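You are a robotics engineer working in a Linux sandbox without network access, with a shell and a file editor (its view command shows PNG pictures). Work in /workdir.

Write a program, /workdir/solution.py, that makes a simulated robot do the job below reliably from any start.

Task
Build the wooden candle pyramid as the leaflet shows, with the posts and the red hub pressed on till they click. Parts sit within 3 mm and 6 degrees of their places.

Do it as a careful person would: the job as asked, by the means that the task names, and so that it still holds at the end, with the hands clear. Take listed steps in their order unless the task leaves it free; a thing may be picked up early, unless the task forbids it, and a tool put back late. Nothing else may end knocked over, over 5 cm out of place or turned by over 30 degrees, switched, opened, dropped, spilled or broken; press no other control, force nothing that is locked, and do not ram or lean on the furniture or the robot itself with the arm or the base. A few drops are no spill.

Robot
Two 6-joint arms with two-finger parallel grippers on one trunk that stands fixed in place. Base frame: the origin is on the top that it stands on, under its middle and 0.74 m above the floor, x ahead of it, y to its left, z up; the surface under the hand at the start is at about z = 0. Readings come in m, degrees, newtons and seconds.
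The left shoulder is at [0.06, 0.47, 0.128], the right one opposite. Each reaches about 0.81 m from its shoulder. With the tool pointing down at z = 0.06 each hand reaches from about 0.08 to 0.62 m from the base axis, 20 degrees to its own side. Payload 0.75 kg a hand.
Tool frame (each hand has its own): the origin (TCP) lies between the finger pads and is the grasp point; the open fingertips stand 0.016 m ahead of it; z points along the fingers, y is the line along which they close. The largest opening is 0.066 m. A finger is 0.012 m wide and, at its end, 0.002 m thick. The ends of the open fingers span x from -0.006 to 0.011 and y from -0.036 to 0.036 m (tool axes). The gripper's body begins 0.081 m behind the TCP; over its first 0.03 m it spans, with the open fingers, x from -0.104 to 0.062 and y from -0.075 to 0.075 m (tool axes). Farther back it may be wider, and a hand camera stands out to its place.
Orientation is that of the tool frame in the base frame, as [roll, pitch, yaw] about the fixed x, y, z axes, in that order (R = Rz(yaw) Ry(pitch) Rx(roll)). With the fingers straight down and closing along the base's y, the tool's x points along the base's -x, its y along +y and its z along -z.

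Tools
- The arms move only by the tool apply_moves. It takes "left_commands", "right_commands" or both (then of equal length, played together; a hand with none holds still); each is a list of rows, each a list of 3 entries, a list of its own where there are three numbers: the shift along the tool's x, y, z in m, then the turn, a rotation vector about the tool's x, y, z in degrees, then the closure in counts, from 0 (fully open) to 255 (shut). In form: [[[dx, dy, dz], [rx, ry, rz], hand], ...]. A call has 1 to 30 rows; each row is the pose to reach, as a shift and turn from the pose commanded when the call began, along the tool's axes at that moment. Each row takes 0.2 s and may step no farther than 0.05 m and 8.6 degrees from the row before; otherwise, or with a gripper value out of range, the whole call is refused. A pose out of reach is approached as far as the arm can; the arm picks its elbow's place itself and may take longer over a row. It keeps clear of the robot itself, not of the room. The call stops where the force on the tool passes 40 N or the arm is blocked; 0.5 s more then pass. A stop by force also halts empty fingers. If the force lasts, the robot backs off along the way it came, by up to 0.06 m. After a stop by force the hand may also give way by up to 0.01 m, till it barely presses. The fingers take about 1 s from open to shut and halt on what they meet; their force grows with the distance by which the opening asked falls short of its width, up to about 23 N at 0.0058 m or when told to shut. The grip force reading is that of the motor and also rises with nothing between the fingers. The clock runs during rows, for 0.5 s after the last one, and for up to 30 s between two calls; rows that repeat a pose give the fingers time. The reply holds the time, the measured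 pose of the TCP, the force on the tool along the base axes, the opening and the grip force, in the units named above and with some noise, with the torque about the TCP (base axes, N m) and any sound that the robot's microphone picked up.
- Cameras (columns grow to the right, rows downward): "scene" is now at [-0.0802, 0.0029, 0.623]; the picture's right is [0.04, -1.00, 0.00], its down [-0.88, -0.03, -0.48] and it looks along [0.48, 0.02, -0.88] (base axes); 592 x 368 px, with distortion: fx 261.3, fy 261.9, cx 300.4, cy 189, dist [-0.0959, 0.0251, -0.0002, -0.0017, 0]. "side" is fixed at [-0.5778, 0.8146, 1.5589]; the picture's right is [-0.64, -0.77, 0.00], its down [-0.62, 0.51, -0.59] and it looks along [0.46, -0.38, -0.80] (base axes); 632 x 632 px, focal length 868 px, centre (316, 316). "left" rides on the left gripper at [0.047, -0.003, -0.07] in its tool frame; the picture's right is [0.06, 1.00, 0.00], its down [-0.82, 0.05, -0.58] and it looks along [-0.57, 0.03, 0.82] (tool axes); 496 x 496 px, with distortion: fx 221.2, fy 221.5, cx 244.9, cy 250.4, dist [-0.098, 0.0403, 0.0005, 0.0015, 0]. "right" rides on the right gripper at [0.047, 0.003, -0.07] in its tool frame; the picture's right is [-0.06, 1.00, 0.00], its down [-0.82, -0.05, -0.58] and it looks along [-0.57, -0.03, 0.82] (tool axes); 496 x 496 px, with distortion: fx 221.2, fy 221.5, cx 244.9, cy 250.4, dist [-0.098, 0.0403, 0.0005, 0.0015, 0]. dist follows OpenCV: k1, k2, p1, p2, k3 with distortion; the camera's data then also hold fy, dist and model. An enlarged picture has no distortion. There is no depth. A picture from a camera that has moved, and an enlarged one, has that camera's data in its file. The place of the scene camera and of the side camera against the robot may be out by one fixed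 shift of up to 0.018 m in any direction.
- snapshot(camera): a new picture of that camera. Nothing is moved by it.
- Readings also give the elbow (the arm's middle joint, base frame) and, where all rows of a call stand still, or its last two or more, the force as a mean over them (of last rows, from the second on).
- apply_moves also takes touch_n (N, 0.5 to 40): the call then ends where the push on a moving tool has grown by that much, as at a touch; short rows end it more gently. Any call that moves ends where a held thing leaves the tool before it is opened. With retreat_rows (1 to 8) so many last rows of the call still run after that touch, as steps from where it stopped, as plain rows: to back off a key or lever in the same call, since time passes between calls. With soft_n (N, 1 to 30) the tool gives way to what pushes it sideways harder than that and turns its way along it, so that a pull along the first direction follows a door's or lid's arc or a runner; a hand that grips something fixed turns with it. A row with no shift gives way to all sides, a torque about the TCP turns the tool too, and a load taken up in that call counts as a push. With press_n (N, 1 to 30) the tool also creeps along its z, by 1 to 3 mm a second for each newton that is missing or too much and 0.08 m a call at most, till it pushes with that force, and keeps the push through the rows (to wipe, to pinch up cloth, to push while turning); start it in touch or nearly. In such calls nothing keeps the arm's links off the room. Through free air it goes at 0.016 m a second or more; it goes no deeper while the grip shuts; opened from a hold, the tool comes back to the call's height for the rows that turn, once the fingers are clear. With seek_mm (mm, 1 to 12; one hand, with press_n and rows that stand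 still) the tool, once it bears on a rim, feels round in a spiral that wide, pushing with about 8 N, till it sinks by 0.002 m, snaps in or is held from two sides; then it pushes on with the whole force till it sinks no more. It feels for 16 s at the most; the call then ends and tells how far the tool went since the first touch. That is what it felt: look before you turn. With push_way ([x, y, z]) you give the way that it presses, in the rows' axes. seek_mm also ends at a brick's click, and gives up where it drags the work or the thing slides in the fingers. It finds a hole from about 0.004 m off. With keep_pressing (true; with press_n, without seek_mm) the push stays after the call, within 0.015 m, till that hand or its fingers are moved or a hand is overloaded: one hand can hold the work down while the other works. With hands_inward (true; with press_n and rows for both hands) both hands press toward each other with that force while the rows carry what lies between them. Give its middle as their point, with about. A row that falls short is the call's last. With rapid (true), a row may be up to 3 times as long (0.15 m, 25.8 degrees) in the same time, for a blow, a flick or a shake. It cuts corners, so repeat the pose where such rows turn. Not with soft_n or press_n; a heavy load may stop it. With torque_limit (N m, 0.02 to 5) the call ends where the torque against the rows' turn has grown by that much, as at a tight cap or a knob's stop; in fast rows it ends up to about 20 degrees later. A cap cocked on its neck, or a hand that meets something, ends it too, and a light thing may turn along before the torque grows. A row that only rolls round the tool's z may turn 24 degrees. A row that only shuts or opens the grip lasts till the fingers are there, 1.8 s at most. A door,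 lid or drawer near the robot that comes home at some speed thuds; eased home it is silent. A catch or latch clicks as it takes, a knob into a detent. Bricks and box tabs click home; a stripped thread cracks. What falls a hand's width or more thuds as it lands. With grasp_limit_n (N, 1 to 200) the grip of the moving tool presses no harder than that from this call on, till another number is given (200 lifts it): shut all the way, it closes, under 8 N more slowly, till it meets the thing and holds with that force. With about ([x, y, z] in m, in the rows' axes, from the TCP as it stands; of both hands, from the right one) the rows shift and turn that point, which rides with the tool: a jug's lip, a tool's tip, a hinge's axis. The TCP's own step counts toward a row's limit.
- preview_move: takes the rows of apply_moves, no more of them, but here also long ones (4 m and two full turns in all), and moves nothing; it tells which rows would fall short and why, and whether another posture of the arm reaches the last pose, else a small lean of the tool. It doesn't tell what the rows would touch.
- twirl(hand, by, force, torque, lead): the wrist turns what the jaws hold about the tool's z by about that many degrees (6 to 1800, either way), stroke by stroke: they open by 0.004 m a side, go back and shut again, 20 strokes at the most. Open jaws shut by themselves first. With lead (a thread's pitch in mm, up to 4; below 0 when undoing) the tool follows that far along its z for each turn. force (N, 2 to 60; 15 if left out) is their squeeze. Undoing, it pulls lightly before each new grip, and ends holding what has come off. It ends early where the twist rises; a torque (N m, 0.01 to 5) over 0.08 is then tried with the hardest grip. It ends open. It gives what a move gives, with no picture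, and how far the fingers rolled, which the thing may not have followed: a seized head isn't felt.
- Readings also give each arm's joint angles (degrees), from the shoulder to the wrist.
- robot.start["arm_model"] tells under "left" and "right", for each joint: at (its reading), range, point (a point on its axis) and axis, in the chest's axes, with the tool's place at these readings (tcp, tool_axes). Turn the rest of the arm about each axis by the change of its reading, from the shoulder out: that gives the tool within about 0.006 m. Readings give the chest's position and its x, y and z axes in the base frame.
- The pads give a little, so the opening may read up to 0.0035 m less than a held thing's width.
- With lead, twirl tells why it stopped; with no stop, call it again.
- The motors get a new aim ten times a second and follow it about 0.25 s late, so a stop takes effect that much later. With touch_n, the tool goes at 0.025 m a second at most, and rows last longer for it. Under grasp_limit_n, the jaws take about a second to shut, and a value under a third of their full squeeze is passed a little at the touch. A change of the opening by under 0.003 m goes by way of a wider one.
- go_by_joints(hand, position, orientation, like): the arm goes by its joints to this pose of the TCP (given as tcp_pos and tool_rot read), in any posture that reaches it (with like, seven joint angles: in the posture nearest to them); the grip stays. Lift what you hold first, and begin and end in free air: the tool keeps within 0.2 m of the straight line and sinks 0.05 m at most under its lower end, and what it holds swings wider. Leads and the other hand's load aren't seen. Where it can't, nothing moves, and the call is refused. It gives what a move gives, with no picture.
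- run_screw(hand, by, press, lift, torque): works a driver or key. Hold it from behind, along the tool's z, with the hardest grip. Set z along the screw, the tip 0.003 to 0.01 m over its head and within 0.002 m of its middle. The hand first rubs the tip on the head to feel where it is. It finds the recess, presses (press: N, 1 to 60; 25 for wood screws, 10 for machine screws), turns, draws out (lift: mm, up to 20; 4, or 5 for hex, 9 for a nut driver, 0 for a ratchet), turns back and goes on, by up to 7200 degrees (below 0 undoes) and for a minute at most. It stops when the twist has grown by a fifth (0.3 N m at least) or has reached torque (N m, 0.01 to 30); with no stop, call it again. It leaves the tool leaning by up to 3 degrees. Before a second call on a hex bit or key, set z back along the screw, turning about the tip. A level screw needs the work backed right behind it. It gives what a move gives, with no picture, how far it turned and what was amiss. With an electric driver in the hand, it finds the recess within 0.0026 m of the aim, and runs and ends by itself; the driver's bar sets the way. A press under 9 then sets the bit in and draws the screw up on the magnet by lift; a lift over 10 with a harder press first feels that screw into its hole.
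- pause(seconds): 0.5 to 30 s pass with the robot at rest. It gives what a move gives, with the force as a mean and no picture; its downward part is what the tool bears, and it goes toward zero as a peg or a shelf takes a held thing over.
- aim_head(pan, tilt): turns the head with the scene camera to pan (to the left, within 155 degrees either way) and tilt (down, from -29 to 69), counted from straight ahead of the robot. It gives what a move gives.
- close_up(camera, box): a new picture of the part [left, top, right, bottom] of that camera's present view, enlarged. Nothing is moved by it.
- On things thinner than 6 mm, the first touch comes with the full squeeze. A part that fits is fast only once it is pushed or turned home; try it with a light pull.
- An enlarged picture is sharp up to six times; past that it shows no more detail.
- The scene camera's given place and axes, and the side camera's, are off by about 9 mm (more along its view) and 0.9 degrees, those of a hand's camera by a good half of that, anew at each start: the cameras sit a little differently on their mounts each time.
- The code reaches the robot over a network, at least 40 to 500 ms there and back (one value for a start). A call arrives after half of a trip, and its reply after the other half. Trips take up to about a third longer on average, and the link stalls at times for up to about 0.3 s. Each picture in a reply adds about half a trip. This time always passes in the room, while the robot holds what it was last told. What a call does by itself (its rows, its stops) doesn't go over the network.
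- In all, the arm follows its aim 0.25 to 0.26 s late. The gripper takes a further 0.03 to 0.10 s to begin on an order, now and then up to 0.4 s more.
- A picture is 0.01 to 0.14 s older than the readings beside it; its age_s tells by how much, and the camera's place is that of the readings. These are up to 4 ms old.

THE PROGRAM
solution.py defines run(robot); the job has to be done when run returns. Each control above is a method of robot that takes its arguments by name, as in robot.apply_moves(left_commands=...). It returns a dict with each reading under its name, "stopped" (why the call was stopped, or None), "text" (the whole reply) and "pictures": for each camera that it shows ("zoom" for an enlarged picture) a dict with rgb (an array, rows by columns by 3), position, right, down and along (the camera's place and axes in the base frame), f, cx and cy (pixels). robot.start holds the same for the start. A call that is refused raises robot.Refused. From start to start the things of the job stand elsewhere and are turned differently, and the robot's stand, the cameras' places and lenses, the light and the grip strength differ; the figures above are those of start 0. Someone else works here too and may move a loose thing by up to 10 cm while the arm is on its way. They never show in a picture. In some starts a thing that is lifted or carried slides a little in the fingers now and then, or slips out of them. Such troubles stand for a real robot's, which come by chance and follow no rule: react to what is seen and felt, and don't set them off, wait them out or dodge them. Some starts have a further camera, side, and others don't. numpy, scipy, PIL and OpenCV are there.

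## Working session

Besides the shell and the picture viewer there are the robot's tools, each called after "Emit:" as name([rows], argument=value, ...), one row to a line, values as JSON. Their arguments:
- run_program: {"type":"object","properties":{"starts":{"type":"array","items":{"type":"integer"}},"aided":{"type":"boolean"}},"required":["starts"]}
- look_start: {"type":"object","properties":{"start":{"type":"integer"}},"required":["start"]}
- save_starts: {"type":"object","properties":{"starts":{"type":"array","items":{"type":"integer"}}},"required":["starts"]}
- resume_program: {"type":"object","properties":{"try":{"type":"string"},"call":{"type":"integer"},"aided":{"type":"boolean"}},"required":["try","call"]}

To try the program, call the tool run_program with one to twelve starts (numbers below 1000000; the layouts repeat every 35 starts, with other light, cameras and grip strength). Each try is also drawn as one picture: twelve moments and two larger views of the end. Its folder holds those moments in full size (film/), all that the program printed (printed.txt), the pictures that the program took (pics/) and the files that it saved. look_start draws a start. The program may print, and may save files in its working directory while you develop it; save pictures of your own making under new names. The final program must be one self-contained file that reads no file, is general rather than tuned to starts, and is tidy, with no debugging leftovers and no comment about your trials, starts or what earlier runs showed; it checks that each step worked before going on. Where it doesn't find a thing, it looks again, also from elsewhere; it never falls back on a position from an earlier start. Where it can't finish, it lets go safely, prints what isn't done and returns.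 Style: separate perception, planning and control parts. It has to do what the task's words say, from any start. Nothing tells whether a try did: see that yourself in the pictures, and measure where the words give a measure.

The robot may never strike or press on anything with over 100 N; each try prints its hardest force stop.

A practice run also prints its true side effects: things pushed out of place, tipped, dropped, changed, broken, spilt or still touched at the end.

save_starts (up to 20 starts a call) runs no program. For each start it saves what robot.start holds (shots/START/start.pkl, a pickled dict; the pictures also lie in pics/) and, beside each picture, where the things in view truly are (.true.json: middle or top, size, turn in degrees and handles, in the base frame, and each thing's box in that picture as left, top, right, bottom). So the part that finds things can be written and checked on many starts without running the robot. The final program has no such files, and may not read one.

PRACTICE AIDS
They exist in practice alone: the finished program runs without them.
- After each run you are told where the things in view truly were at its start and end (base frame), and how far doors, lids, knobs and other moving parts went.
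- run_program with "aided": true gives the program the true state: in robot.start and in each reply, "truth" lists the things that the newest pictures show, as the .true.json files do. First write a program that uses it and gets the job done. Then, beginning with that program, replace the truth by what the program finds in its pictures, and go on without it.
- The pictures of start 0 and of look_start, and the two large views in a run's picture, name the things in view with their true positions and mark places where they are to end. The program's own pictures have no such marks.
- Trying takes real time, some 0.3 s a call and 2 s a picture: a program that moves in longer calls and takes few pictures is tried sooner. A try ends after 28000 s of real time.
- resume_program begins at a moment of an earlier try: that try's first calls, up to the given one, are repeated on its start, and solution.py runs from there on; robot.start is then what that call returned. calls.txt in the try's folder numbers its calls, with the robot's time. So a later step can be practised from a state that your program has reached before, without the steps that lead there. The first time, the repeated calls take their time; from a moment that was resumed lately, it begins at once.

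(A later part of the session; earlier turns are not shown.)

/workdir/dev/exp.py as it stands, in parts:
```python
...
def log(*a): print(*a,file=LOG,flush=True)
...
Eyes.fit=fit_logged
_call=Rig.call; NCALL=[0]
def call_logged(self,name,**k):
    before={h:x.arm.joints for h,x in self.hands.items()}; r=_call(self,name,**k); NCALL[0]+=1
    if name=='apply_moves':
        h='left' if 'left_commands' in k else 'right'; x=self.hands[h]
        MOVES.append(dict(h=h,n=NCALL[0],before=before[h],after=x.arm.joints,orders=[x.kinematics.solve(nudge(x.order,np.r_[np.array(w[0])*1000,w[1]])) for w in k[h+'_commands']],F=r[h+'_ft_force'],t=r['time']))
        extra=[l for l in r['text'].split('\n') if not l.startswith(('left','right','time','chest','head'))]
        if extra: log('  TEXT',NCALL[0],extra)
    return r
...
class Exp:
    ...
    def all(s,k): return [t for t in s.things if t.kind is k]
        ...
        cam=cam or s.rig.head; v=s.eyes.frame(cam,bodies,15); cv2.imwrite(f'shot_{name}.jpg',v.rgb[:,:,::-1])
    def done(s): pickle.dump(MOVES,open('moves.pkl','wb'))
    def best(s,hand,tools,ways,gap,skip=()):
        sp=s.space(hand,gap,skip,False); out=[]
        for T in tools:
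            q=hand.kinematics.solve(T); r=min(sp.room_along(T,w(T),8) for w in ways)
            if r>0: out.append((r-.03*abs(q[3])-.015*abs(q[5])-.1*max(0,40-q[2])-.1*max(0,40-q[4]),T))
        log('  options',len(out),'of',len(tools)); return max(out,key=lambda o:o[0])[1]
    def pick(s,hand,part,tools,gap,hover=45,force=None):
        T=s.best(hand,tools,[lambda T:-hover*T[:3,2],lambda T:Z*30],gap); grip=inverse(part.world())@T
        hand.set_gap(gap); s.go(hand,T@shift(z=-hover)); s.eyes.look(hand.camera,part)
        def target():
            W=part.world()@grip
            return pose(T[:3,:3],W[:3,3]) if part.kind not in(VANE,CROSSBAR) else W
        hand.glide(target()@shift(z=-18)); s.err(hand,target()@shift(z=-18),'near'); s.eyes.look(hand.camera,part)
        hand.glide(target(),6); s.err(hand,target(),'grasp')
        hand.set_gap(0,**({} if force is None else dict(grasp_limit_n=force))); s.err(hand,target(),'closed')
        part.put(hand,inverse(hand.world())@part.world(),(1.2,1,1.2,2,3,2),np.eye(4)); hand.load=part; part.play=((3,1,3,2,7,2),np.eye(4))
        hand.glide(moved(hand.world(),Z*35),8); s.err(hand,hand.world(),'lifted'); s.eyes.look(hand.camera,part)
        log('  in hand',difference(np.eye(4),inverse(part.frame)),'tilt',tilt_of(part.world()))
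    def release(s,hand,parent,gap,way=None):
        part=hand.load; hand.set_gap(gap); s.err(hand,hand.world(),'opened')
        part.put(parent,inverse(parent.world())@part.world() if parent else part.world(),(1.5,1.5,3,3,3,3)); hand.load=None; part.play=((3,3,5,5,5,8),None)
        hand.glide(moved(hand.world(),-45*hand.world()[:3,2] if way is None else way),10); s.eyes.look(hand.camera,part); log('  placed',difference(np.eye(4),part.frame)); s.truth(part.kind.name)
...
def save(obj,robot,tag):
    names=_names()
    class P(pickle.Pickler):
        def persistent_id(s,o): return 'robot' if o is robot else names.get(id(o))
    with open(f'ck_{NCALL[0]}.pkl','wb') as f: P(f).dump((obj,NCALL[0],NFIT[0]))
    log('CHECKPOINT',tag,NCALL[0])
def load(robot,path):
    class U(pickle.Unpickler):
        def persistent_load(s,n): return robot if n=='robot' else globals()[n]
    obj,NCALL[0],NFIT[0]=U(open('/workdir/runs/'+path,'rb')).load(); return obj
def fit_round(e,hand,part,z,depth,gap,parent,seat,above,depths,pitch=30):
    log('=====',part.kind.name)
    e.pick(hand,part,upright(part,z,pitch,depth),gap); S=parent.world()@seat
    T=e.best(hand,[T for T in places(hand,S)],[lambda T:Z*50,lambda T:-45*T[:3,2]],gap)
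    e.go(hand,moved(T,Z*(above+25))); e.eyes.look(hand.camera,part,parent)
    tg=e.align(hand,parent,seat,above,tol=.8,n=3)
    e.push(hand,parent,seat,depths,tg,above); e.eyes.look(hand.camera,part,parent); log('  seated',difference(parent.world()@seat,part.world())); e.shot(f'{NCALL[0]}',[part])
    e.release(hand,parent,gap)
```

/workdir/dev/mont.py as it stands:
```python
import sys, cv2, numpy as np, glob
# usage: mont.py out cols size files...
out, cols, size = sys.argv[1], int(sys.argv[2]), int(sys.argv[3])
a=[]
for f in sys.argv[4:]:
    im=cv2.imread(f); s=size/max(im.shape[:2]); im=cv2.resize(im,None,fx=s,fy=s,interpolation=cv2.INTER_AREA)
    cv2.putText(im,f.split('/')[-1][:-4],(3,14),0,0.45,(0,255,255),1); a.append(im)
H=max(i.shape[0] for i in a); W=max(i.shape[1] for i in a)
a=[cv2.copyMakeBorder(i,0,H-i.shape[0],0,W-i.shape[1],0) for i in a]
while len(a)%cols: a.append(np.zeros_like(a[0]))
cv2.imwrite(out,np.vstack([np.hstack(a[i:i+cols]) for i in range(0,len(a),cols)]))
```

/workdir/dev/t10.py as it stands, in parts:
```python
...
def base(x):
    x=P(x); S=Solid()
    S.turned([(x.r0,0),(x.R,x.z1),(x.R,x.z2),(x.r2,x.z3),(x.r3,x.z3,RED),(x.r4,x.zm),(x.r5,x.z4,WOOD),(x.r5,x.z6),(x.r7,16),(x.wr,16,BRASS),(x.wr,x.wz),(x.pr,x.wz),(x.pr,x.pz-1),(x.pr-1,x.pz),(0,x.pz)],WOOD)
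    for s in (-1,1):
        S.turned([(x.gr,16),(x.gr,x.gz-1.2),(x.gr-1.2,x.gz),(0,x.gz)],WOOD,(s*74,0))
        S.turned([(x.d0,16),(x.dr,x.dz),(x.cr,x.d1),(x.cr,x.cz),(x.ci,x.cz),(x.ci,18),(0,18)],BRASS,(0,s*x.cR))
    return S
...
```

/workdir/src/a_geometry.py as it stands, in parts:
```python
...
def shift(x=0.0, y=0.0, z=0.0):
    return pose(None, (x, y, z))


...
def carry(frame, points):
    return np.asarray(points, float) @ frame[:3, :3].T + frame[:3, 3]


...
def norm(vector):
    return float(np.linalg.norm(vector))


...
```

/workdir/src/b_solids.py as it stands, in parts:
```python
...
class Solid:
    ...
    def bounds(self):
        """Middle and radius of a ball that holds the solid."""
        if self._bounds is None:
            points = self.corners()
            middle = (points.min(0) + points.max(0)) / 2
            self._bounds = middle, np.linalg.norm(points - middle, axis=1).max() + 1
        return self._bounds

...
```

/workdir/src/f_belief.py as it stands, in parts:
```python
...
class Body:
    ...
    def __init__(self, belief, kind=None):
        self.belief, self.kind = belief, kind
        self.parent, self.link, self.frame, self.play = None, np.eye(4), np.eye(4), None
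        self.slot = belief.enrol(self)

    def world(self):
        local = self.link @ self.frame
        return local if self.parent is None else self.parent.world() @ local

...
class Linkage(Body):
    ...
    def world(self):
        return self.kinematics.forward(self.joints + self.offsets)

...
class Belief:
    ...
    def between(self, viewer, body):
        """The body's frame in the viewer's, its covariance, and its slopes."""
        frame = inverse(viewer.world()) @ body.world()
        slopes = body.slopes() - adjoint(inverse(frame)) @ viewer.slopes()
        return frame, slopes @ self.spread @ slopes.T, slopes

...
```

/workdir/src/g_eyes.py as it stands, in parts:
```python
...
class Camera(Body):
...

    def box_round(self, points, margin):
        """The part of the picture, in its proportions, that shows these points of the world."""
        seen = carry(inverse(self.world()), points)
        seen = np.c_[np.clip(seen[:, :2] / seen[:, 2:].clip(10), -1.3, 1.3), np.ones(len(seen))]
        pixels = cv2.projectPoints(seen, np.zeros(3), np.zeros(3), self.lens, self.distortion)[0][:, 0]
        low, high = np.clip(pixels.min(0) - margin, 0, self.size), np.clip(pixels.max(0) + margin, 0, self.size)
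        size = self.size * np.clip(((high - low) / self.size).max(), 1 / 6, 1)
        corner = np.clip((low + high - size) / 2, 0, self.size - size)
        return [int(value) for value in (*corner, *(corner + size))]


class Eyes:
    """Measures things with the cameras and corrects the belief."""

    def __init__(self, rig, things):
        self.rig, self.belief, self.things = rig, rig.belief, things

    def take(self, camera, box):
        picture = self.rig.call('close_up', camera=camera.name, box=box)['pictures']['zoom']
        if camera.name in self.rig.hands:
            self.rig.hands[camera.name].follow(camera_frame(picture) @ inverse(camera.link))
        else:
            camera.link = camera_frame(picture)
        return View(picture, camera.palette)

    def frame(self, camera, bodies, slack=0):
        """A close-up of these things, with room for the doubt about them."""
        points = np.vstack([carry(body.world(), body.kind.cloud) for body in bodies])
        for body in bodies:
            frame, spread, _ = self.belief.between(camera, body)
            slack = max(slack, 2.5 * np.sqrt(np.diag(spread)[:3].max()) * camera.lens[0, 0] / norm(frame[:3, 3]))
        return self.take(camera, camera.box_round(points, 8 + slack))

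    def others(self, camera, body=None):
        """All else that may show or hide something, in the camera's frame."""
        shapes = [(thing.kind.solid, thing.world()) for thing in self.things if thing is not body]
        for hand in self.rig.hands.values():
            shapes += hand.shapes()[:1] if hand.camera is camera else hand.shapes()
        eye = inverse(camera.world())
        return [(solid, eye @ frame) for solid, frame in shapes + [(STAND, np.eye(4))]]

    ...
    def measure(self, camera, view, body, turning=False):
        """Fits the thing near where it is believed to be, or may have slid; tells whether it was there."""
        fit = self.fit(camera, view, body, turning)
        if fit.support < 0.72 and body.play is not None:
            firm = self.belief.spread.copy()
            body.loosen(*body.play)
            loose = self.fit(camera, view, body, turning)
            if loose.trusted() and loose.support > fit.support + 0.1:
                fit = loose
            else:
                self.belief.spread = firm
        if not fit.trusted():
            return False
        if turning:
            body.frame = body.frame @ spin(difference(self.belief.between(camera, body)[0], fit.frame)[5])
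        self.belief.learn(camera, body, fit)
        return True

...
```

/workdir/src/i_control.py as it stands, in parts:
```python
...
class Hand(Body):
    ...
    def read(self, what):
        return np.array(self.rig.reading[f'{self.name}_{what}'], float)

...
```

Emit:
run_program(starts=[0], aided=true)

```text
start 0: the program crashed; ended at 1 s after 1 calls; force stops 0; side effects: none; picture: runs/015_start0/film.png
truly, at the start (base frame, m): pyramid base middle [0.394, -0.011, 0.016], turned -68.0 degrees; turntable middle [0.498, -0.279, 0.076], turned -177.0 degrees; wooden snowman middle [0.282, -0.396, 0.025], turned 106.0 degrees; wooden snowman middle [0.134, 0.05, 0.025], turned 170.0 degrees; wooden snowman middle [0.241, -0.255, 0.025], turned -145.0 degrees; small red candle middle [0.472, -0.178, 0.028], turned -52.0 degrees; small red candle middle [0.179, 0.044, 0.028], turned -81.0 degrees; red crossbar middle [0.255, 0.41, 0.006], turned -165.0 degrees; wooden vane middle [0.266, 0.544, 0.006], turned -34.0 degrees; wooden vane middle [0.145, 0.254, 0.006], turned 170.0 degrees; wooden vane middle [0.369, 0.343, 0.02], turned -180.0 degrees; wooden vane middle [0.266, 0.196, 0.006], turned 114.0 degrees; wooden vane middle [0.503, 0.31, 0.006], turned -126.0 degrees; wooden vane middle [0.494, 0.209, 0.006], turned 152.0 degrees; turned post middle [0.231, -0.109, 0.061], turned -92.0 degrees; turned post middle [0.508, -0.381, 0.061], turned -85.0 degrees
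truly, at the end (base frame, m): pyramid base middle [0.394, -0.011, 0.016], turned -68.0 degrees; turntable middle [0.498, -0.279, 0.076], turned -177.0 degrees; wooden snowman middle [0.282, -0.396, 0.025], turned 106.0 degrees; wooden snowman middle [0.134, 0.05, 0.025], turned 170.0 degrees; wooden snowman middle [0.241, -0.255, 0.025], turned -145.0 degrees; small red candle middle [0.472, -0.178, 0.028], turned -52.0 degrees; small red candle middle [0.179, 0.044, 0.028], turned -81.0 degrees; red crossbar middle [0.255, 0.41, 0.006], turned -165.0 degrees; wooden vane middle [0.266, 0.544, 0.006], turned -34.0 degrees; wooden vane middle [0.145, 0.254, 0.006], turned 170.0 degrees; wooden vane middle [0.369, 0.343, 0.02], turned -180.0 degrees; wooden vane middle [0.266, 0.196, 0.006], turned 114.0 degrees; wooden vane middle [0.503, 0.31, 0.006], turned -126.0 degrees; wooden vane middle [0.494, 0.209, 0.006], turned 152.0 degrees; turned post middle [0.231, -0.109, 0.061], turned -92.0 degrees; turned post middle [0.508, -0.381, 0.061], turned -85.0 degrees
Traceback (most recent call last):
  File "solution.py", line 5, in run
    e.setup(); e.calibrate(R); e.eyes.look(e.rig.head,e.base)
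    ~~~~~~~^^
  File "<string>", line 54, in setup
  File "<string>", line 52, in park
  File "<string>", line 48, in go
  File "/workdir/src/i_control.py", line 142, in travel
    self.move(tools)
    ~~~~~~~~~^^^^^^^
  File "/workdir/src/i_control.py", line 118, in move
    reply = self.play(tools)
TypeError: 'NoneType' object is not callable
```

```bash
cd /workdir; tail -n +20 runs/015_start0/log.txt | cut -c1-170; cat runs/015_start0/printed.txt | tail
```

```text
    ~~~~~~~^^
  File "<string>", line 54, in setup
  File "<string>", line 52, in park
  File "<string>", line 48, in go
  File "/workdir/src/i_control.py", line 142, in travel
    self.move(tools)
    ~~~~~~~~~^^^^^^^
  File "/workdir/src/i_control.py", line 118, in move
    reply = self.play(tools)
TypeError: 'NoneType' object is not callable
```

```bash
cd /workdir; sed -i 's/body\.play/body.slack/g' src/g_eyes.py; sed -i 's/self\.frame, self\.play/self.frame, self.slack/' src/f_belief.py; sed -i 's/part\.play=/part.slack=/g; s/b\.play=/b.slack=/' dev/exp.py; grep -n "slack" src/*.py | head
```

```text
src/f_belief.py:12:        self.parent, self.link, self.frame, self.slack = None, np.eye(4), np.eye(4), None
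src/g_eyes.py:45:    def frame(self, camera, bodies, slack=0):
src/g_eyes.py:50:            slack = max(slack, 2.5 * np.sqrt(np.diag(spread)[:3].max()) * camera.lens[0, 0] / norm(frame[:3, 3]))
src/g_eyes.py:51:        return self.take(camera, camera.box_round(points, 8 + slack))
src/g_eyes.py:78:        if fit.support < 0.72 and body.slack is not None:
src/g_eyes.py:80:            body.loosen(*body.slack)
```

Emit:
run_program(starts=[0], aided=true)

```text
start 0: the program ran to its end; ended at 310 s after 123 calls; force stops 0; side effects: none; picture: runs/016_start0/film.png
truly, at the start (base frame, m): pyramid base middle [0.394, -0.011, 0.016], turned -68.0 degrees; turntable middle [0.498, -0.279, 0.076], turned -177.0 degrees; wooden snowman middle [0.282, -0.396, 0.025], turned 106.0 degrees; wooden snowman middle [0.134, 0.05, 0.025], turned 170.0 degrees; wooden snowman middle [0.241, -0.255, 0.025], turned -145.0 degrees; small red candle middle [0.472, -0.178, 0.028], turned -52.0 degrees; small red candle middle [0.179, 0.044, 0.028], turned -81.0 degrees; red crossbar middle [0.255, 0.41, 0.006], turned -165.0 degrees; wooden vane middle [0.266, 0.544, 0.006], turned -34.0 degrees; wooden vane middle [0.145, 0.254, 0.006], turned 170.0 degrees; wooden vane middle [0.369, 0.343, 0.02], turned -180.0 degrees; wooden vane middle [0.266, 0.196, 0.006], turned 114.0 degrees; wooden vane middle [0.503, 0.31, 0.006], turned -126.0 degrees; wooden vane middle [0.494, 0.209, 0.006], turned 152.0 degrees; turned post middle [0.231, -0.109, 0.061], turned -92.0 degrees; turned post middle [0.508, -0.381, 0.061], turned -85.0 degrees
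truly, at the end (base frame, m): pyramid base middle [0.394, -0.011, 0.016], turned -68.0 degrees; turntable middle [0.394, -0.011, 0.095], turned -144.0 degrees; wooden snowman middle [0.428, -0.007, 0.052], turned 24.0 degrees; wooden snowman middle [0.374, 0.016, 0.052], turned -15.0 degrees; wooden snowman middle [0.381, -0.042, 0.052], turned 58.0 degrees; small red candle middle [0.472, -0.178, 0.028], turned -52.0 degrees; small red candle middle [0.179, 0.044, 0.028], turned -81.0 degrees; red crossbar middle [0.255, 0.41, 0.006], turned -165.0 degrees; wooden vane middle [0.266, 0.544, 0.006], turned -34.0 degrees; wooden vane middle [0.145, 0.254, 0.006], turned 170.0 degrees; wooden vane middle [0.369, 0.343, 0.02], turned -180.0 degrees; wooden vane middle [0.266, 0.196, 0.006], turned 114.0 degrees; wooden vane middle [0.503, 0.31, 0.006], turned -126.0 degrees; wooden vane middle [0.494, 0.209, 0.006], turned 152.0 degrees; turned post middle [0.231, -0.109, 0.061], turned -92.0 degrees; turned post middle [0.508, -0.381, 0.061], turned -85.0 degrees
```

```bash
cd /workdir; tail -n +20 runs/016_start0/log.txt | cut -c1-150
```

```text
===== turntable
  options 22 of 36
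go right [ 475.79 -287.08   92.94] [ 24.8    7.1  113.42  -4.85  29.65   8.38] room 25 15.9 vias 2 2.6s
  at 21  [-0.48  0.73 -0.96] [ 0.02  0.07 -0.1 ] F [1.2 0.  3.2] gap 39.7 0.0 sag [-0.04  0.84  0.54 -0.04 -0.03 -0.02]
  fit 5 right turntable sup 0.78 n 259 sur 1.8 [ 1.79  1.72  0.7  -0.11  0.02 -0.78] 0.2s
  at 23 near [ 0.    0.49 -0.67] [-0.11  0.21  0.08] F [-6.  -1.7 -0.5] gap 39.7 0.0 sag [-0.02  0.95  0.47 -0.03  0.13 -0.04]
  fit 6 right turntable sup 0.79 n 259 sur 1.1 [ 0.19  0.2   0.44 -0.08  0.01 -0.09] 0.2s
  at 25 grasp [1.39 0.27 0.45] [-0.03 -0.05 -0.23] F [-6.  -2.7  1. ] gap 39.7 0.1 sag [-0.01  1.05  0.27 -0.15  0.23  0.12]
  at 26 closed [2.88 1.26 1.33] [ 0.13 -0.52 -0.11] F [-4.4 -2.2  1.5] gap 11.4 23.3 sag [-0.01  1.05  0.27 -0.15  0.23  0.12]
  at 27 lifted [0. 0. 0.] [0. 0. 0.] F [ 0.4  0.4 -5.5] gap 11.4 23.1 sag [-0.03  1.03  0.21 -0.19  0.44  0.23]
  fit 7 right turntable sup 0.88 n 259 sur 0.6 [-0.19 -0.34  0.64 -0.21  0.09 -0.06] 0.9s
  in hand [ -1.74  -0.68  54.67 167.55  26.18 -45.56] tilt 0.09169188593493406
  options 18 of 36
go right [393.68 -10.45 116.15] [52.98 24.84 81.96  4.33 43.02 -8.68] room 25 25 vias 2 3.2s
  at 29  [-1.5   2.1  -2.16] [-0.07  0.1   0.14] F [-6.3 -7.7 -1.8] gap 11.4 23.3 sag [ 0.13  1.24  0.12 -0.23  0.37  0.33]
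  fit 8 right turntable sup 0.89 n 259 sur 0.1 [-0.02  0.   -0.    0.01  0.01 -0.02] 0.2s
  fit 9 right base sup 0.98 n 141 sur 1.3 [-0.24 -0.5  -0.79 -0.09  0.02  0.01] 0.2s
  fit 10 right turntable sup 0.89 n 259 sur 0.0 [-0.    0.    0.    0.    0.01 -0.01] 0.2s
  fit 11 right base sup 0.97 n 177 sur 0.7 [ 0.09  0.09 -0.21  0.01 -0.07  0.  ] 0.2s
  align 32 0 [ 1.69  0.37 -1.44  0.01  0.08  0.  ] sd [0.42 0.37 0.26 0.23 0.39 0.4 ]
  fit 12 right turntable sup 0.89 n 259 sur 0.0 [-0.    0.   -0.    0.01  0.   -0.  ] 0.2s
  fit 13 right base sup 0.98 n 182 sur 0.6 [ 0.06 -0.02 -0.19 -0.   -0.05 -0.  ] 0.2s
  align 35 1 [ 2.23 -0.49  0.29 -0.25  0.05  0.  ] sd [0.36 0.35 0.25 0.21 0.34 0.36]
  align 37 2 [-0.79  0.25 -0.28 -0.16  0.16  0.  ] sd [0.47 0.47 0.38 0.23 0.36 0.37]
  push 39 3 -> [-0.98  1.45  3.32] 0.2 F [1.5 1.9 2.6] 11.4 None
  push 40 -2 -> [-1.25  1.88 -0.01] 0.5 F [1.8 1.2 5.8] 11.4 None
  fit 14 right turntable sup 0.48 n 259 sur 0.2 [ 0.02  0.02 -0.    0.01 -0.02  0.01] 0.2s
  fit 15 right turntable sup 0.90 n 259 sur 0.4 [ 1.89  0.49  0.03  0.6  -2.29 -0.08] 0.6s
  fit 16 right base sup 0.98 n 123 sur 1.0 [ 0.13  0.02 -0.43  0.   -0.08  0.01] 0.2s
  seated [ -0.07   0.01   0.19  -0.88  -1.79 -70.07]
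  at 43 opened [0. 0. 0.] [0. 0. 0.] F [-0.1 -1.   1.2] gap 40.6 0.0 sag [ 0.11  1.04  0.82 -0.26  0.02  0.29]
  fit 17 right turntable sup 0.85 n 253 sur 1.2 [ 0.23 -1.27  1.71 -0.47  1.67  0.03] 0.6s
  placed [ -0.32  -0.08  19.13   0.06  -0.37 -70.1 ]
  TRUTH turntable [394. -11.  95.] -138.0 0
CHECKPOINT turntable 45
===== snowman
  options 27 of 36
go right [ 302.02 -379.2    62.27] [ 25.95  10.3  115.92  -7.02  83.09 168.62] room 12.3 17.2 vias 1 0.2s
  at 48  [2.   0.56 1.87] [ 0.65 -0.7   0.15] F [ 6.4  3.4 -2.9] gap 38.5 0.1 sag [ 0.    0.86  0.49 -0.13  0.07  0.03]
  fit 18 right snowman sup 0.25 n 225 sur 1.2 [-1.54  1.43  0.23  0.04  0.03 -0.01] 0.7s
  fit 19 right snowman sup 0.81 n 224 sur 0.7 [-2.47  3.29  0.26 -0.05  0.09  0.02] 0.4s
  at 50 near [-0.55  0.29  0.14] [ 0.32 -0.24  0.16] F [1.2 1.2 3.1] gap 38.5 0.1 sag [ 0.01  0.76  0.67 -0.1  -0.14 -0.03]
  fit 20 right snowman sup 0.66 n 226 sur 0.6 [-0.17 -0.17 -0.03 -0.03  0.02 -0.05] 0.2s
  fit 21 right snowman sup 0.68 n 227 sur 0.3 [-0.08 -0.4   0.04 -0.06  0.03 -0.69] 0.2s
  at 52 grasp [0.67 1.93 0.36] [ 0.16 -0.15  0.  ] F [1.4 0.9 1.8] gap 38.5 0.1 sag [ 0.07  0.77  0.54 -0.04 -0.13 -0.01]
  at 53 closed [ 0.19  1.53 -0.23] [0.03 0.01 0.1 ] F [0.7 1.4 6.3] gap 21.9 22.9 sag [ 0.07  0.77  0.54 -0.04 -0.13 -0.01]
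  at 54 lifted [0. 0. 0.] [0. 0. 0.] F [-0.5  0.2 -5.1] gap 21.9 22.4 sag [ 0.07  0.62  0.35 -0.02 -0.13  0.05]
  fit 22 right snowman sup 0.59 n 224 sur 1.2 [ 1.07 -0.05 -0.25 -1.71 -0.46 -0.35] 2.6s
  fit 23 right snowman sup 0.59 n 224 sur 0.8 [ 1.04  0.02 -0.43 -2.27 -0.68 -0.36] 2.0s
  in hand [   2.07   -4.54   23.17 -133.14   85.64   37.59] tilt 2.2947561111412123
  options 1 of 36
go right [428.56  -9.17  88.74] [ 41.22  51.19  40.81  31.41  85.43 -86.57] room 25 5.5 vias 1 0.4s
  at 57  [ 0.99 -1.99 -6.38] [-0.87  0.46  0.02] F [-11.4 -11.8  -1.1] gap 21.6 22.9 sag [-0.    1.18 -0.05 -0.23  0.24  0.18]
  fit 24 right snowman sup 0.64 n 208 sur 0.3 [ 0.04  0.02 -0.02  0.05  0.05 -0.01] 0.3s
  fit 25 right snowman sup 0.66 n 204 sur 0.3 [-0.07  0.32 -0.44 -0.87 -0.18 -0.06] 1.3s
  fit 26 right turntable sup 0.89 n 257 sur 1.3 [ 0.93  0.25 -0.51 -0.03  0.24  0.04] 0.2s
  fit 27 right snowman sup 0.60 n 198 sur 0.2 [ 0.02  0.01 -0.03 -0.   -0.   -0.  ] 0.3s
  fit 28 right snowman sup 0.63 n 196 sur 0.2 [-0.01  0.2  -0.3  -0.74 -0.21 -0.04] 1.7s
  fit 29 right turntable sup 0.42 n 260 sur 0.2 [-0.04 -0.02  0.07 -0.   -0.05 -0.01] 0.2s
  fit 30 right turntable sup 0.87 n 260 sur 0.9 [ 0.64 -0.2   0.94 -1.78 -3.91 -0.46] 1.0s
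  align 60 0 [-0.48 -2.05 -5.31  0.08 -3.88 -0.  ] sd [0.38 0.98 0.59 1.03 0.66 2.53]
  fit 31 right snowman sup 0.61 n 202 sur 0.2 [ 0.02  0.02 -0.01 -0.01  0.01 -0.  ] 0.3s
  fit 32 right snowman sup 0.64 n 202 sur 0.3 [-0.05  0.2  -0.32 -0.9  -0.19 -0.04] 1.1s
  fit 33 right turntable sup 0.60 n 260 sur 0.9 [ 0.4   0.   -0.06  0.05  0.17 -0.05] 0.5s
  fit 34 right turntable sup 0.91 n 260 sur 0.5 [-0.07  0.15 -0.44  0.84  2.5   0.77] 1.1s
  align 63 1 [-1.6  -1.5  -5.07 -0.43  3.12 -0.  ] sd [0.34 0.97 0.64 0.95 0.56 2.54]
  align 65 2 [ 0.24  0.33  2.51 -0.01 -0.24 -0.  ] sd [0.44 1.08 0.71 0.95 0.58 2.55]
  push 66 3 -> [1.72 1.47 1.97] 1.9 F [-10.6  -9.   -1.3] 21.6 None
  push 67 -2 -> [ 0.91  1.76 -0.4 ] 1.7 F [ 0.5 -0.2  2.9] 21.6 None
  fit 35 right snowman sup 0.55 n 203 sur 0.1 [ 0.01  0.01 -0.02 -0.04 -0.   -0.  ] 0.3s
  fit 36 right snowman sup 0.59 n 203 sur 0.2 [-0.02  0.06 -0.23 -0.78 -0.19 -0.03] 1.2s
  fit 37 right turntable sup 0.82 n 234 sur 0.8 [ 0.11  0.17  0.   -0.27  0.03 -0.14] 0.2s
  seated [  1.8    1.77  -0.55  -0.29  -0.41 149.58]
  at 70 opened [0. 0. 0.] [0. 0. 0.] F [-1.  -1.6  2. ] gap 37.8 0.2 sag [-0.01  1.42  0.51 -0.26 -0.06  0.06]
  fit 38 right snowman sup 0.73 n 166 sur 1.0 [-0.61 -0.61  1.52 -0.32 -2.27 -0.26] 1.3s
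  placed [-28.08  18.04   8.59   2.4   -1.5  149.62]
  TRUTH wooden snowman [427.  -7.  52.] 25.0 0
  TRUTH wooden snowman [134.  50.  25.] 170.0 0
  TRUTH wooden snowman [ 241. -255.   25.] -145.0 0
CHECKPOINT snowman 72
===== snowman
  options 3 of 36
go right [159.74  45.46  62.27] [  68.31   42.19   62.29   29.54   83.2  -107.28] room 17.8 12.7 vias 3 3.0s
  at 74  [-1.68 -1.46  3.4 ] [ 0.37 -0.11  0.28] F [1.  2.8 3.2] gap 37.8 0.2 sag [-0.02  1.02  0.9  -0.22 -0.09 -0.18]
  fit 39 right snowman sup 0.62 n 219 sur 2.0 [-0.09  2.68 -0.67 -0.08  0.04  0.04] 1.4s
  fit 40 right snowman sup 0.73 n 219 sur 0.9 [-0.59  2.88 -0.39  0.03 -0.01 -4.03] 0.4s
  at 76 near [2.01 0.23 1.04] [ 0.4  -0.14 -0.17] F [1.1 2.  3. ] gap 37.8 0.1 sag [-0.14  0.88  1.01 -0.21 -0.27 -0.25]
  fit 41 right snowman sup 0.47 n 214 sur 1.8 [ 0.    0.   -0.67 -0.09 -0.05  0.64] 0.4s
  fit 42 right snowman sup 0.37 n 214 sur 0.5 [-1.41 -0.08 -0.19 -0.07  0.01  1.89] 0.4s
  at 78 grasp [-1.5  -0.04 -0.19] [-0.29  0.01 -0.12] F [-1.9 -4.5  1.7] gap 37.8 0.0 sag [-0.04  0.9   1.   -0.23 -0.22 -0.12]
  at 79 closed [-1.92  0.15 -0.2 ] [-0.19  0.1  -0.06] F [ 0.7 -1.4  3. ] gap 21.5 22.4 sag [-0.04  0.9   1.   -0.23 -0.22 -0.12]
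  at 80 lifted [0. 0. 0.] [0. 0. 0.] F [-0.9 -1.5 -3.7] gap 21.5 22.7 sag [-0.02  1.15  0.45 -0.2   0.11  0.06]
  fit 43 right snowman sup 0.44 n 224 sur 1.6 [ 1.77  0.76 -1.2   0.52 -1.27  0.06] 3.1s
  fit 44 right snowman sup 0.59 n 224 sur 1.1 [ 2.39  0.73 -2.14  0.31  1.04  0.06] 1.1s
  in hand [ -4.57  -0.26  25.15  -5.11 148.84   1.17] tilt 0.9928352899847995
  options 5 of 36
go right [365.44  13.7   92.02] [ 67.58  45.02  51.13 -29.7   81.48  86.01] room 14.0 15.2 vias 2 4.8s
  at 83  [-0.37  1.42  1.8 ] [0.58 0.3  0.17] F [-3.5 -6.3  1. ] gap 21.5 22.7 sag [-0.07  1.04  0.36  0.11  0.06 -0.08]
  fit 45 right snowman sup 0.70 n 199 sur 0.5 [-0.04 -0.05 -0.16  0.03  0.04 -0.01] 0.4s
  fit 46 right snowman sup 0.70 n 196 sur 0.2 [ 0.05 -0.07 -0.36  0.01  0.43 -0.03] 1.5s
  fit 47 right turntable sup 0.62 n 259 sur 1.2 [ 0.04 -0.62 -0.88  0.02  0.04 -0.18] 0.3s
  fit 48 right turntable sup 0.88 n 260 sur 0.8 [-0.65  0.4  -2.02  0.93  1.51 -4.  ] 0.7s
  fit 49 right snowman sup 0.68 n 188 sur 0.2 [ 0.01 -0.02 -0.05  0.    0.04 -0.  ] 0.4s
  fit 50 right snowman sup 0.69 n 186 sur 0.1 [ 0.09 -0.05 -0.17 -0.05  0.31 -0.02] 1.9s
  fit 51 right turntable sup 0.88 n 260 sur 0.4 [ 0.15  0.08 -0.04 -0.06 -0.02 -0.1 ] 0.2s
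  align 86 0 [-1.36 -2.75 -1.73 -0.56  0.34 -0.  ] sd [0.48 0.47 0.43 0.35 0.85 2.94]
  fit 52 right snowman sup 0.72 n 180 sur 0.1 [ 0.01 -0.01 -0.03 -0.    0.01 -0.  ] 0.3s
  fit 53 right snowman sup 0.69 n 177 sur 0.2 [ 0.21 -0.04 -0.36 -0.11  0.74 -0.01] 1.5s
  fit 54 right turntable sup 0.90 n 260 sur 0.6 [-0.15  0.05  0.04 -0.02  0.01 -0.01] 0.2s
  align 89 1 [ 0.18 -0.04  1.22  0.07  0.01 -0.  ] sd [0.42 0.38 0.36 0.3  0.74 2.9 ]
  push 90 3 -> [-0.77 -0.64  3.28] 0.2 F [0.  2.7 2.1] 21.5 None
  push 91 -2 -> [-1.18 -0.76 -0.2 ] 0.2 F [-0.7  2.9  5.5] 21.5 None
  fit 55 right snowman sup 0.71 n 174 sur 0.1 [ 0.02 -0.01 -0.01 -0.   -0.04 -0.  ] 0.3s
  fit 56 right snowman sup 0.72 n 173 sur 0.2 [ 0.25 -0.03 -0.24 -0.09  0.31 -0.01] 3.1s
  fit 57 right turntable sup 0.83 n 252 sur 1.5 [-0.01 -0.2  -0.16  0.22  0.01 -0.05] 0.2s
  seated [ -1.21  -0.43  -0.26  -0.08   0.14 124.53]
  at 94 opened [0. 0. 0.] [0. 0. 0.] F [-2.3 -6.6  1.2] gap 37.8 0.0 sag [-0.03  0.88  1.13  0.27 -0.22 -0.12]
  fit 58 right snowman sup 0.84 n 166 sur 1.4 [ 0.83  0.44  3.78  0.02  0.81 -0.07] 1.8s
  placed [ -1.28 -33.67   7.85  -0.91   0.28 124.42]
  TRUTH wooden snowman [428.  -8.  52.] 23.0 0
  TRUTH wooden snowman [374.  16.  52.] -15.0 0
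  TRUTH wooden snowman [ 241. -255.   25.] -145.0 0
CHECKPOINT snowman 96
===== snowman
  options 27 of 36
go right [ 263.63 -241.93   62.27] [  43.78   17.76  104.52    6.85   87.02 -168.37] room 19.2 17.2 vias 2 4.1s
  at 99  [ 1.74 -0.28  2.69] [ 0.22 -0.63 -0.26] F [ 5.2  5.7 -2. ] gap 37.8 0.1 sag [ 0.02  0.8   0.65  0.1  -0.    0.01]
  fit 59 right snowman sup 0.72 n 226 sur 1.9 [ 3.29  0.41  0.01  0.06 -0.05  0.03] 0.8s
  at 101 near [ 0.92 -0.8  -0.83] [-0.02 -0.31  0.07] F [1.8 1.8 2.3] gap 37.8 0.0 sag [ 0.    0.8   0.73  0.02 -0.2   0.01]
  fit 60 right snowman sup 0.67 n 226 sur 1.1 [ 0.18  0.39 -0.01  0.01  0.05 -0.04] 0.2s
  fit 61 right snowman sup 0.66 n 227 sur 0.3 [ 0.21  0.41 -0.04  0.04  0.03 -1.52] 0.2s
  at 103 grasp [1.36 0.49 1.21] [ 0.17 -0.25  0.27] F [1.  0.8 2.6] gap 37.8 0.0 sag [ 0.    0.75  0.6  -0.04 -0.16 -0.04]
  at 104 closed [1.06 0.57 1.1 ] [-0.03 -0.27 -0.13] F [1.6 0.9 5.5] gap 22.0 23.6 sag [ 0.    0.75  0.6  -0.04 -0.16 -0.04]
  at 105 lifted [0. 0. 0.] [0. 0. 0.] F [-0.7  0.2 -5.5] gap 22.0 23.0 sag [-0.    0.8   0.34 -0.04 -0.03 -0.06]
  fit 62 right snowman sup 0.51 n 224 sur 0.4 [-0.35  0.   -0.21  0.27  1.11 -0.03] 2.8s
  fit 63 right snowman sup 0.52 n 224 sur 0.3 [-0.27  0.   -0.37  0.33  1.54 -0.03] 1.5s
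  in hand [ -4.94   0.56  24.51   6.64 148.97  -1.85] tilt 1.2226721162840388
  options 14 of 36
go right [375.71 -48.01  88.31] [53.51 19.18 96.99 -1.5  32.82  2.53] room 25 14.7 vias 2 2.5s
  at 108  [-0.3  -1.72 -2.49] [-0.36  0.23 -0.06] F [1.2 0.6 3. ] gap 22.0 22.6 sag [-0.06  0.84  0.5  -0.06  0.02 -0.08]
  fit 64 right snowman sup 0.64 n 200 sur 0.2 [-0.06  0.01 -0.04  0.02  0.01 -0.  ] 0.3s
  fit 65 right snowman sup 0.64 n 203 sur 0.3 [ 0.13  0.02 -0.51  0.28  1.32 -0.01] 1.7s
  fit 66 right turntable sup 0.84 n 259 sur 1.4 [-0.85  0.18  0.92  0.06  0.09 -0.03] 0.3s
  fit 67 right snowman sup 0.65 n 173 sur 0.1 [ 0.03 -0.   -0.02 -0.    0.02  0.  ] 0.3s
  fit 68 right snowman sup 0.64 n 175 sur 0.4 [ 0.38 -0.01 -0.54  0.15  1.31  0.  ] 2.8s
  fit 69 right turntable sup 0.84 n 259 sur 0.6 [ 0.2  -0.08  0.22  0.01 -0.02  0.  ] 0.3s
  align 111 0 [-1.39  0.21 -1.65  0.12  0.47  0.  ] sd [0.42 0.45 0.4  0.32 0.76 2.08]
  fit 70 right snowman sup 0.63 n 176 sur 0.1 [ 0.01 -0.01 -0.02 -0.01  0.02 -0.  ] 0.3s
  fit 71 right snowman sup 0.63 n 174 sur 0.3 [ 0.23 -0.03 -0.42  0.1   1.06 -0.01] 1.4s
  fit 72 right turntable sup 0.85 n 258 sur 0.8 [-0.04  0.26  0.18  0.01 -0.03 -0.04] 0.3s
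  align 114 1 [-0.17  0.81 -1.45  0.04 -0.06  0.  ] sd [0.38 0.43 0.36 0.29 0.7  2.08]
  align 116 2 [-0.61  0.17  0.04 -0.18 -0.21  0.  ] sd [0.48 0.53 0.46 0.32 0.7  2.08]
  push 117 3 -> [ 0.57 -0.46  4.69] 0.2 F [2.2 1.9 3.2] 21.9 None
  push 118 -2 -> [ 0.1  -0.41 -0.22] 0.3 F [0.4 0.3 4.9] 21.9 None
  fit 73 right snowman sup 0.60 n 176 sur 0.2 [ 0.01 -0.02 -0.02 -0.   -0.   -0.  ] 0.3s
  fit 74 right snowman sup 0.62 n 184 sur 0.5 [ 0.27 -0.07 -0.77  0.3   2.01 -0.03] 1.8s
  fit 75 right turntable sup 0.83 n 257 sur 1.4 [ 0.16  0.45 -0.23 -0.06  0.02 -0.03] 0.3s
  seated [   0.32   -0.81    0.06   -0.3    -0.13 -159.91]
  at 121 opened [0. 0. 0.] [0. 0. 0.] F [1.5 0.8 2.6] gap 37.9 0.0 sag [-0.02  1.05  0.37 -0.08  0.33  0.03]
  fit 76 right snowman sup 0.31 n 169 sur 0.9 [ 0.46  1.14  1.51  0.23 -0.48 -0.09] 1.8s
  fit 77 right snowman sup 0.34 n 170 sur 0.6 [ 0.64  1.22  1.92  0.25 -1.41 -0.07] 1.1s
  placed [  29.25   16.98    6.62   -0.44   -0.08 -160.27]
  TRUTH wooden snowman [428.  -7.  52.] 24.0 0
  TRUTH wooden snowman [374.  16.  52.] -15.0 0
  TRUTH wooden snowman [381. -42.  52.] 58.0 0
CHECKPOINT snowman 123
```

```bash
cd /workdir; rm -f pics/a.png; python dev/mont.py pics/a.png 4 400 runs/016_start0/fits/0{19,20,22,27,30,41,44,58,62,70,74,77}.jpg
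```

```text
(no output)
```

View /workdir/pics/a.png

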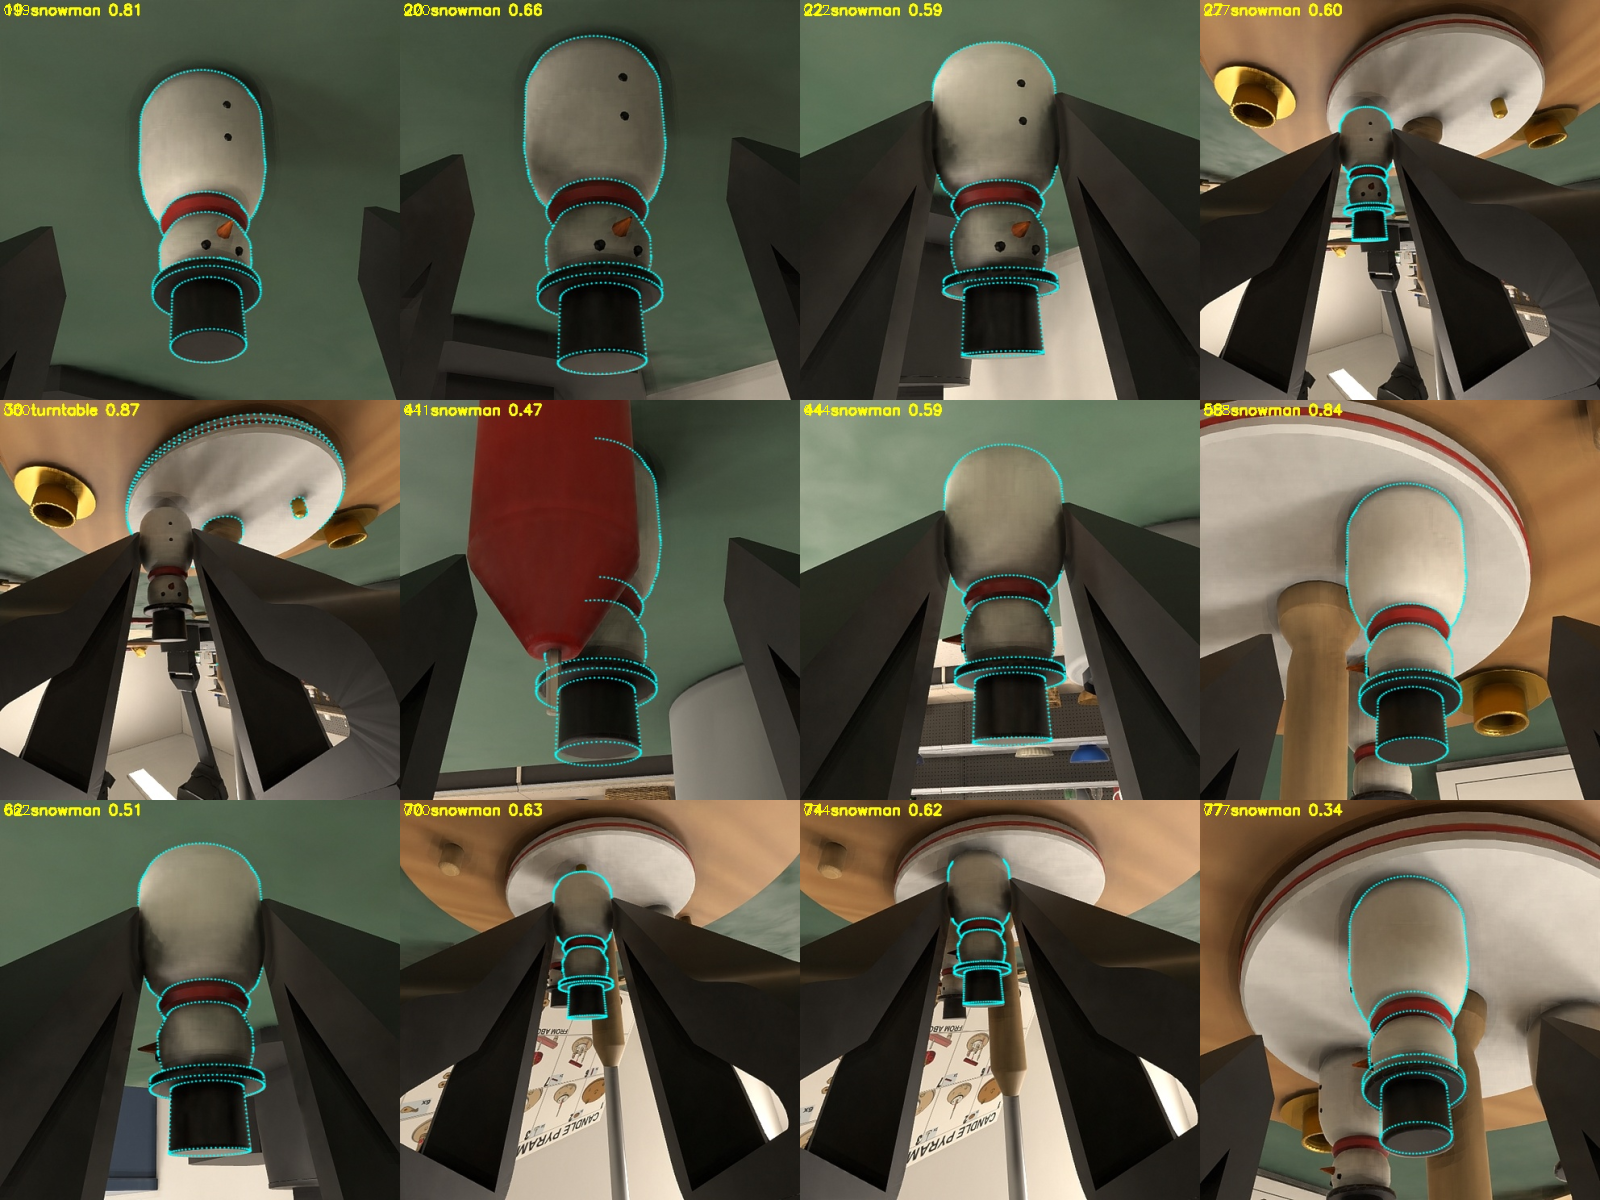

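```bash
cd /workdir; python - <<'E'
p='src/g_eyes.py'; s=open(p).read()
s=s.replace("def box_round(self, points, margin):","def box_round(self, points, margin, zoom=6):")
s=s.replace("np.clip(((high - low) / self.size).max(), 1 / 6, 1)","np.clip(((high - low) / self.size).max(), min(1 / zoom, 1), 1)")
old=s[s.index("        for body in bodies:\n            frame, spread"):s.index("    def others(")]
new='''        zoom = 6
        for body in bodies:
            frame, spread, _ = self.belief.between(camera, body)
            scale = norm(carry(frame, body.kind.solid.bounds()[0])) / camera.lens[0, 0]
            slack = max(slack, 2.5 * np.sqrt(np.diag(spread)[:3].max()) / scale)
            zoom = min(zoom, scale / self.FINEST)
        return self.take(camera, camera.box_round(points, 8 + slack, zoom))

'''
s=s.replace(old,new).replace('''corrects the belief."""

''','''corrects the belief."""

    FINEST = 0.2

''')
open(p,'w').write(s)
p='dev/exp.py'; s=open(p).read()
s=s.replace("r=_call(self,name,**k); NCALL[0]+=1","t0=time.time(); r=_call(self,name,**k); NCALL[0]+=1; REAL.setdefault(name,[]).append(time.time()-t0)")
s=s.replace("_call=Rig.call;","REAL={}; T00=time.time(); _call=Rig.call;")
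s=s.replace("def done(s): pickle","def done(s): log('REAL',round(time.time()-T00),'cpu',round(time.process_time()),{k:(len(v),round(sum(v))) for k,v in REAL.items()}); pickle")
s=s.replace("def fit_round(e,hand,part,z,depth,gap,parent,seat,above,depths,pitch=30):","def fit_round(e,hand,part,z,depth,gap,parent,seat,above,depths,pitch=30,keep=False):")
s=s.replace("    e.release(hand,parent,gap)\n","    if not keep: e.release(hand,parent,gap)\n")
s=s.replace("r-.03*abs(q[3])-.015*abs(q[5])","r*.5-.03*abs(q[3])-.03*abs(q[5])")
open(p,'w').write(s)
E
cat > solution.py <<'E'
exec(open('/workdir/dev/exp.py').read())
def run(robot):
    e=load(robot,'016_start0/ck_123.pkl'); R=e.R
    try:
        P=e.all(POST); C=e.all(CANDLE)
        seats=sorted([shift(x,0,PLATE_TOP) for x in (-74,74)],key=lambda p:-norm((e.base.world()@p)[:3,3]-R.kinematics.shoulder))
        for m,p in zip(P,seats):
            fit_round(e,R,m,52,4,36,e.base,p,17,(6,2,-1,-4,-8,-12,-16,-20,-25,-30,0),pitch=20); save(e,robot,'post')
            break
    finally: e.done()
E
```

```text
(no output)
```

Emit:
resume_program(try="016_start0", call=123, aided=true)

```text
start 0: the program ran to its end; ended at 369 s after 34 calls; force stops 0; side effects: none; picture: runs/017_start0/film.png
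truly, at the start (base frame, m): pyramid base middle [0.394, -0.011, 0.016], turned -68.0 degrees; turntable middle [0.498, -0.279, 0.076], turned -177.0 degrees; wooden snowman middle [0.282, -0.396, 0.025], turned 106.0 degrees; wooden snowman middle [0.134, 0.05, 0.025], turned 170.0 degrees; wooden snowman middle [0.241, -0.255, 0.025], turned -145.0 degrees; small red candle middle [0.472, -0.178, 0.028], turned -52.0 degrees; small red candle middle [0.179, 0.044, 0.028], turned -81.0 degrees; red crossbar middle [0.255, 0.41, 0.006], turned -165.0 degrees; wooden vane middle [0.266, 0.544, 0.006], turned -34.0 degrees; wooden vane middle [0.145, 0.254, 0.006], turned 170.0 degrees; wooden vane middle [0.369, 0.343, 0.02], turned -180.0 degrees; wooden vane middle [0.266, 0.196, 0.006], turned 114.0 degrees; wooden vane middle [0.503, 0.31, 0.006], turned -126.0 degrees; wooden vane middle [0.494, 0.209, 0.006], turned 152.0 degrees; turned post middle [0.231, -0.109, 0.061], turned -92.0 degrees; turned post middle [0.508, -0.381, 0.061], turned -85.0 degrees
truly, at the end (base frame, m): pyramid base middle [0.393, -0.012, 0.016], turned -67.0 degrees; turntable middle [0.393, -0.012, 0.095], turned -138.0 degrees; wooden snowman middle [0.426, -0.004, 0.052], turned 31.0 degrees; wooden snowman middle [0.424, 0.064, 0.027], turned 62.0 degrees; wooden snowman middle [0.416, -0.033, 0.038], turned 108.0 degrees; small red candle middle [0.472, -0.178, 0.028], turned -52.0 degrees; small red candle middle [0.179, 0.044, 0.028], turned -81.0 degrees; red crossbar middle [0.255, 0.41, 0.006], turned -165.0 degrees; wooden vane middle [0.266, 0.544, 0.006], turned -34.0 degrees; wooden vane middle [0.145, 0.254, 0.006], turned 170.0 degrees; wooden vane middle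 [0.369, 0.343, 0.02], turned -180.0 degrees; wooden vane middle [0.266, 0.196, 0.006], turned 114.0 degrees; wooden vane middle [0.503, 0.31, 0.006], turned -126.0 degrees; wooden vane middle [0.494, 0.209, 0.006], turned 152.0 degrees; turned post middle [0.364, 0.056, 0.077], turned -147.0 degrees; turned post middle [0.508, -0.381, 0.061], turned -85.0 degrees
```

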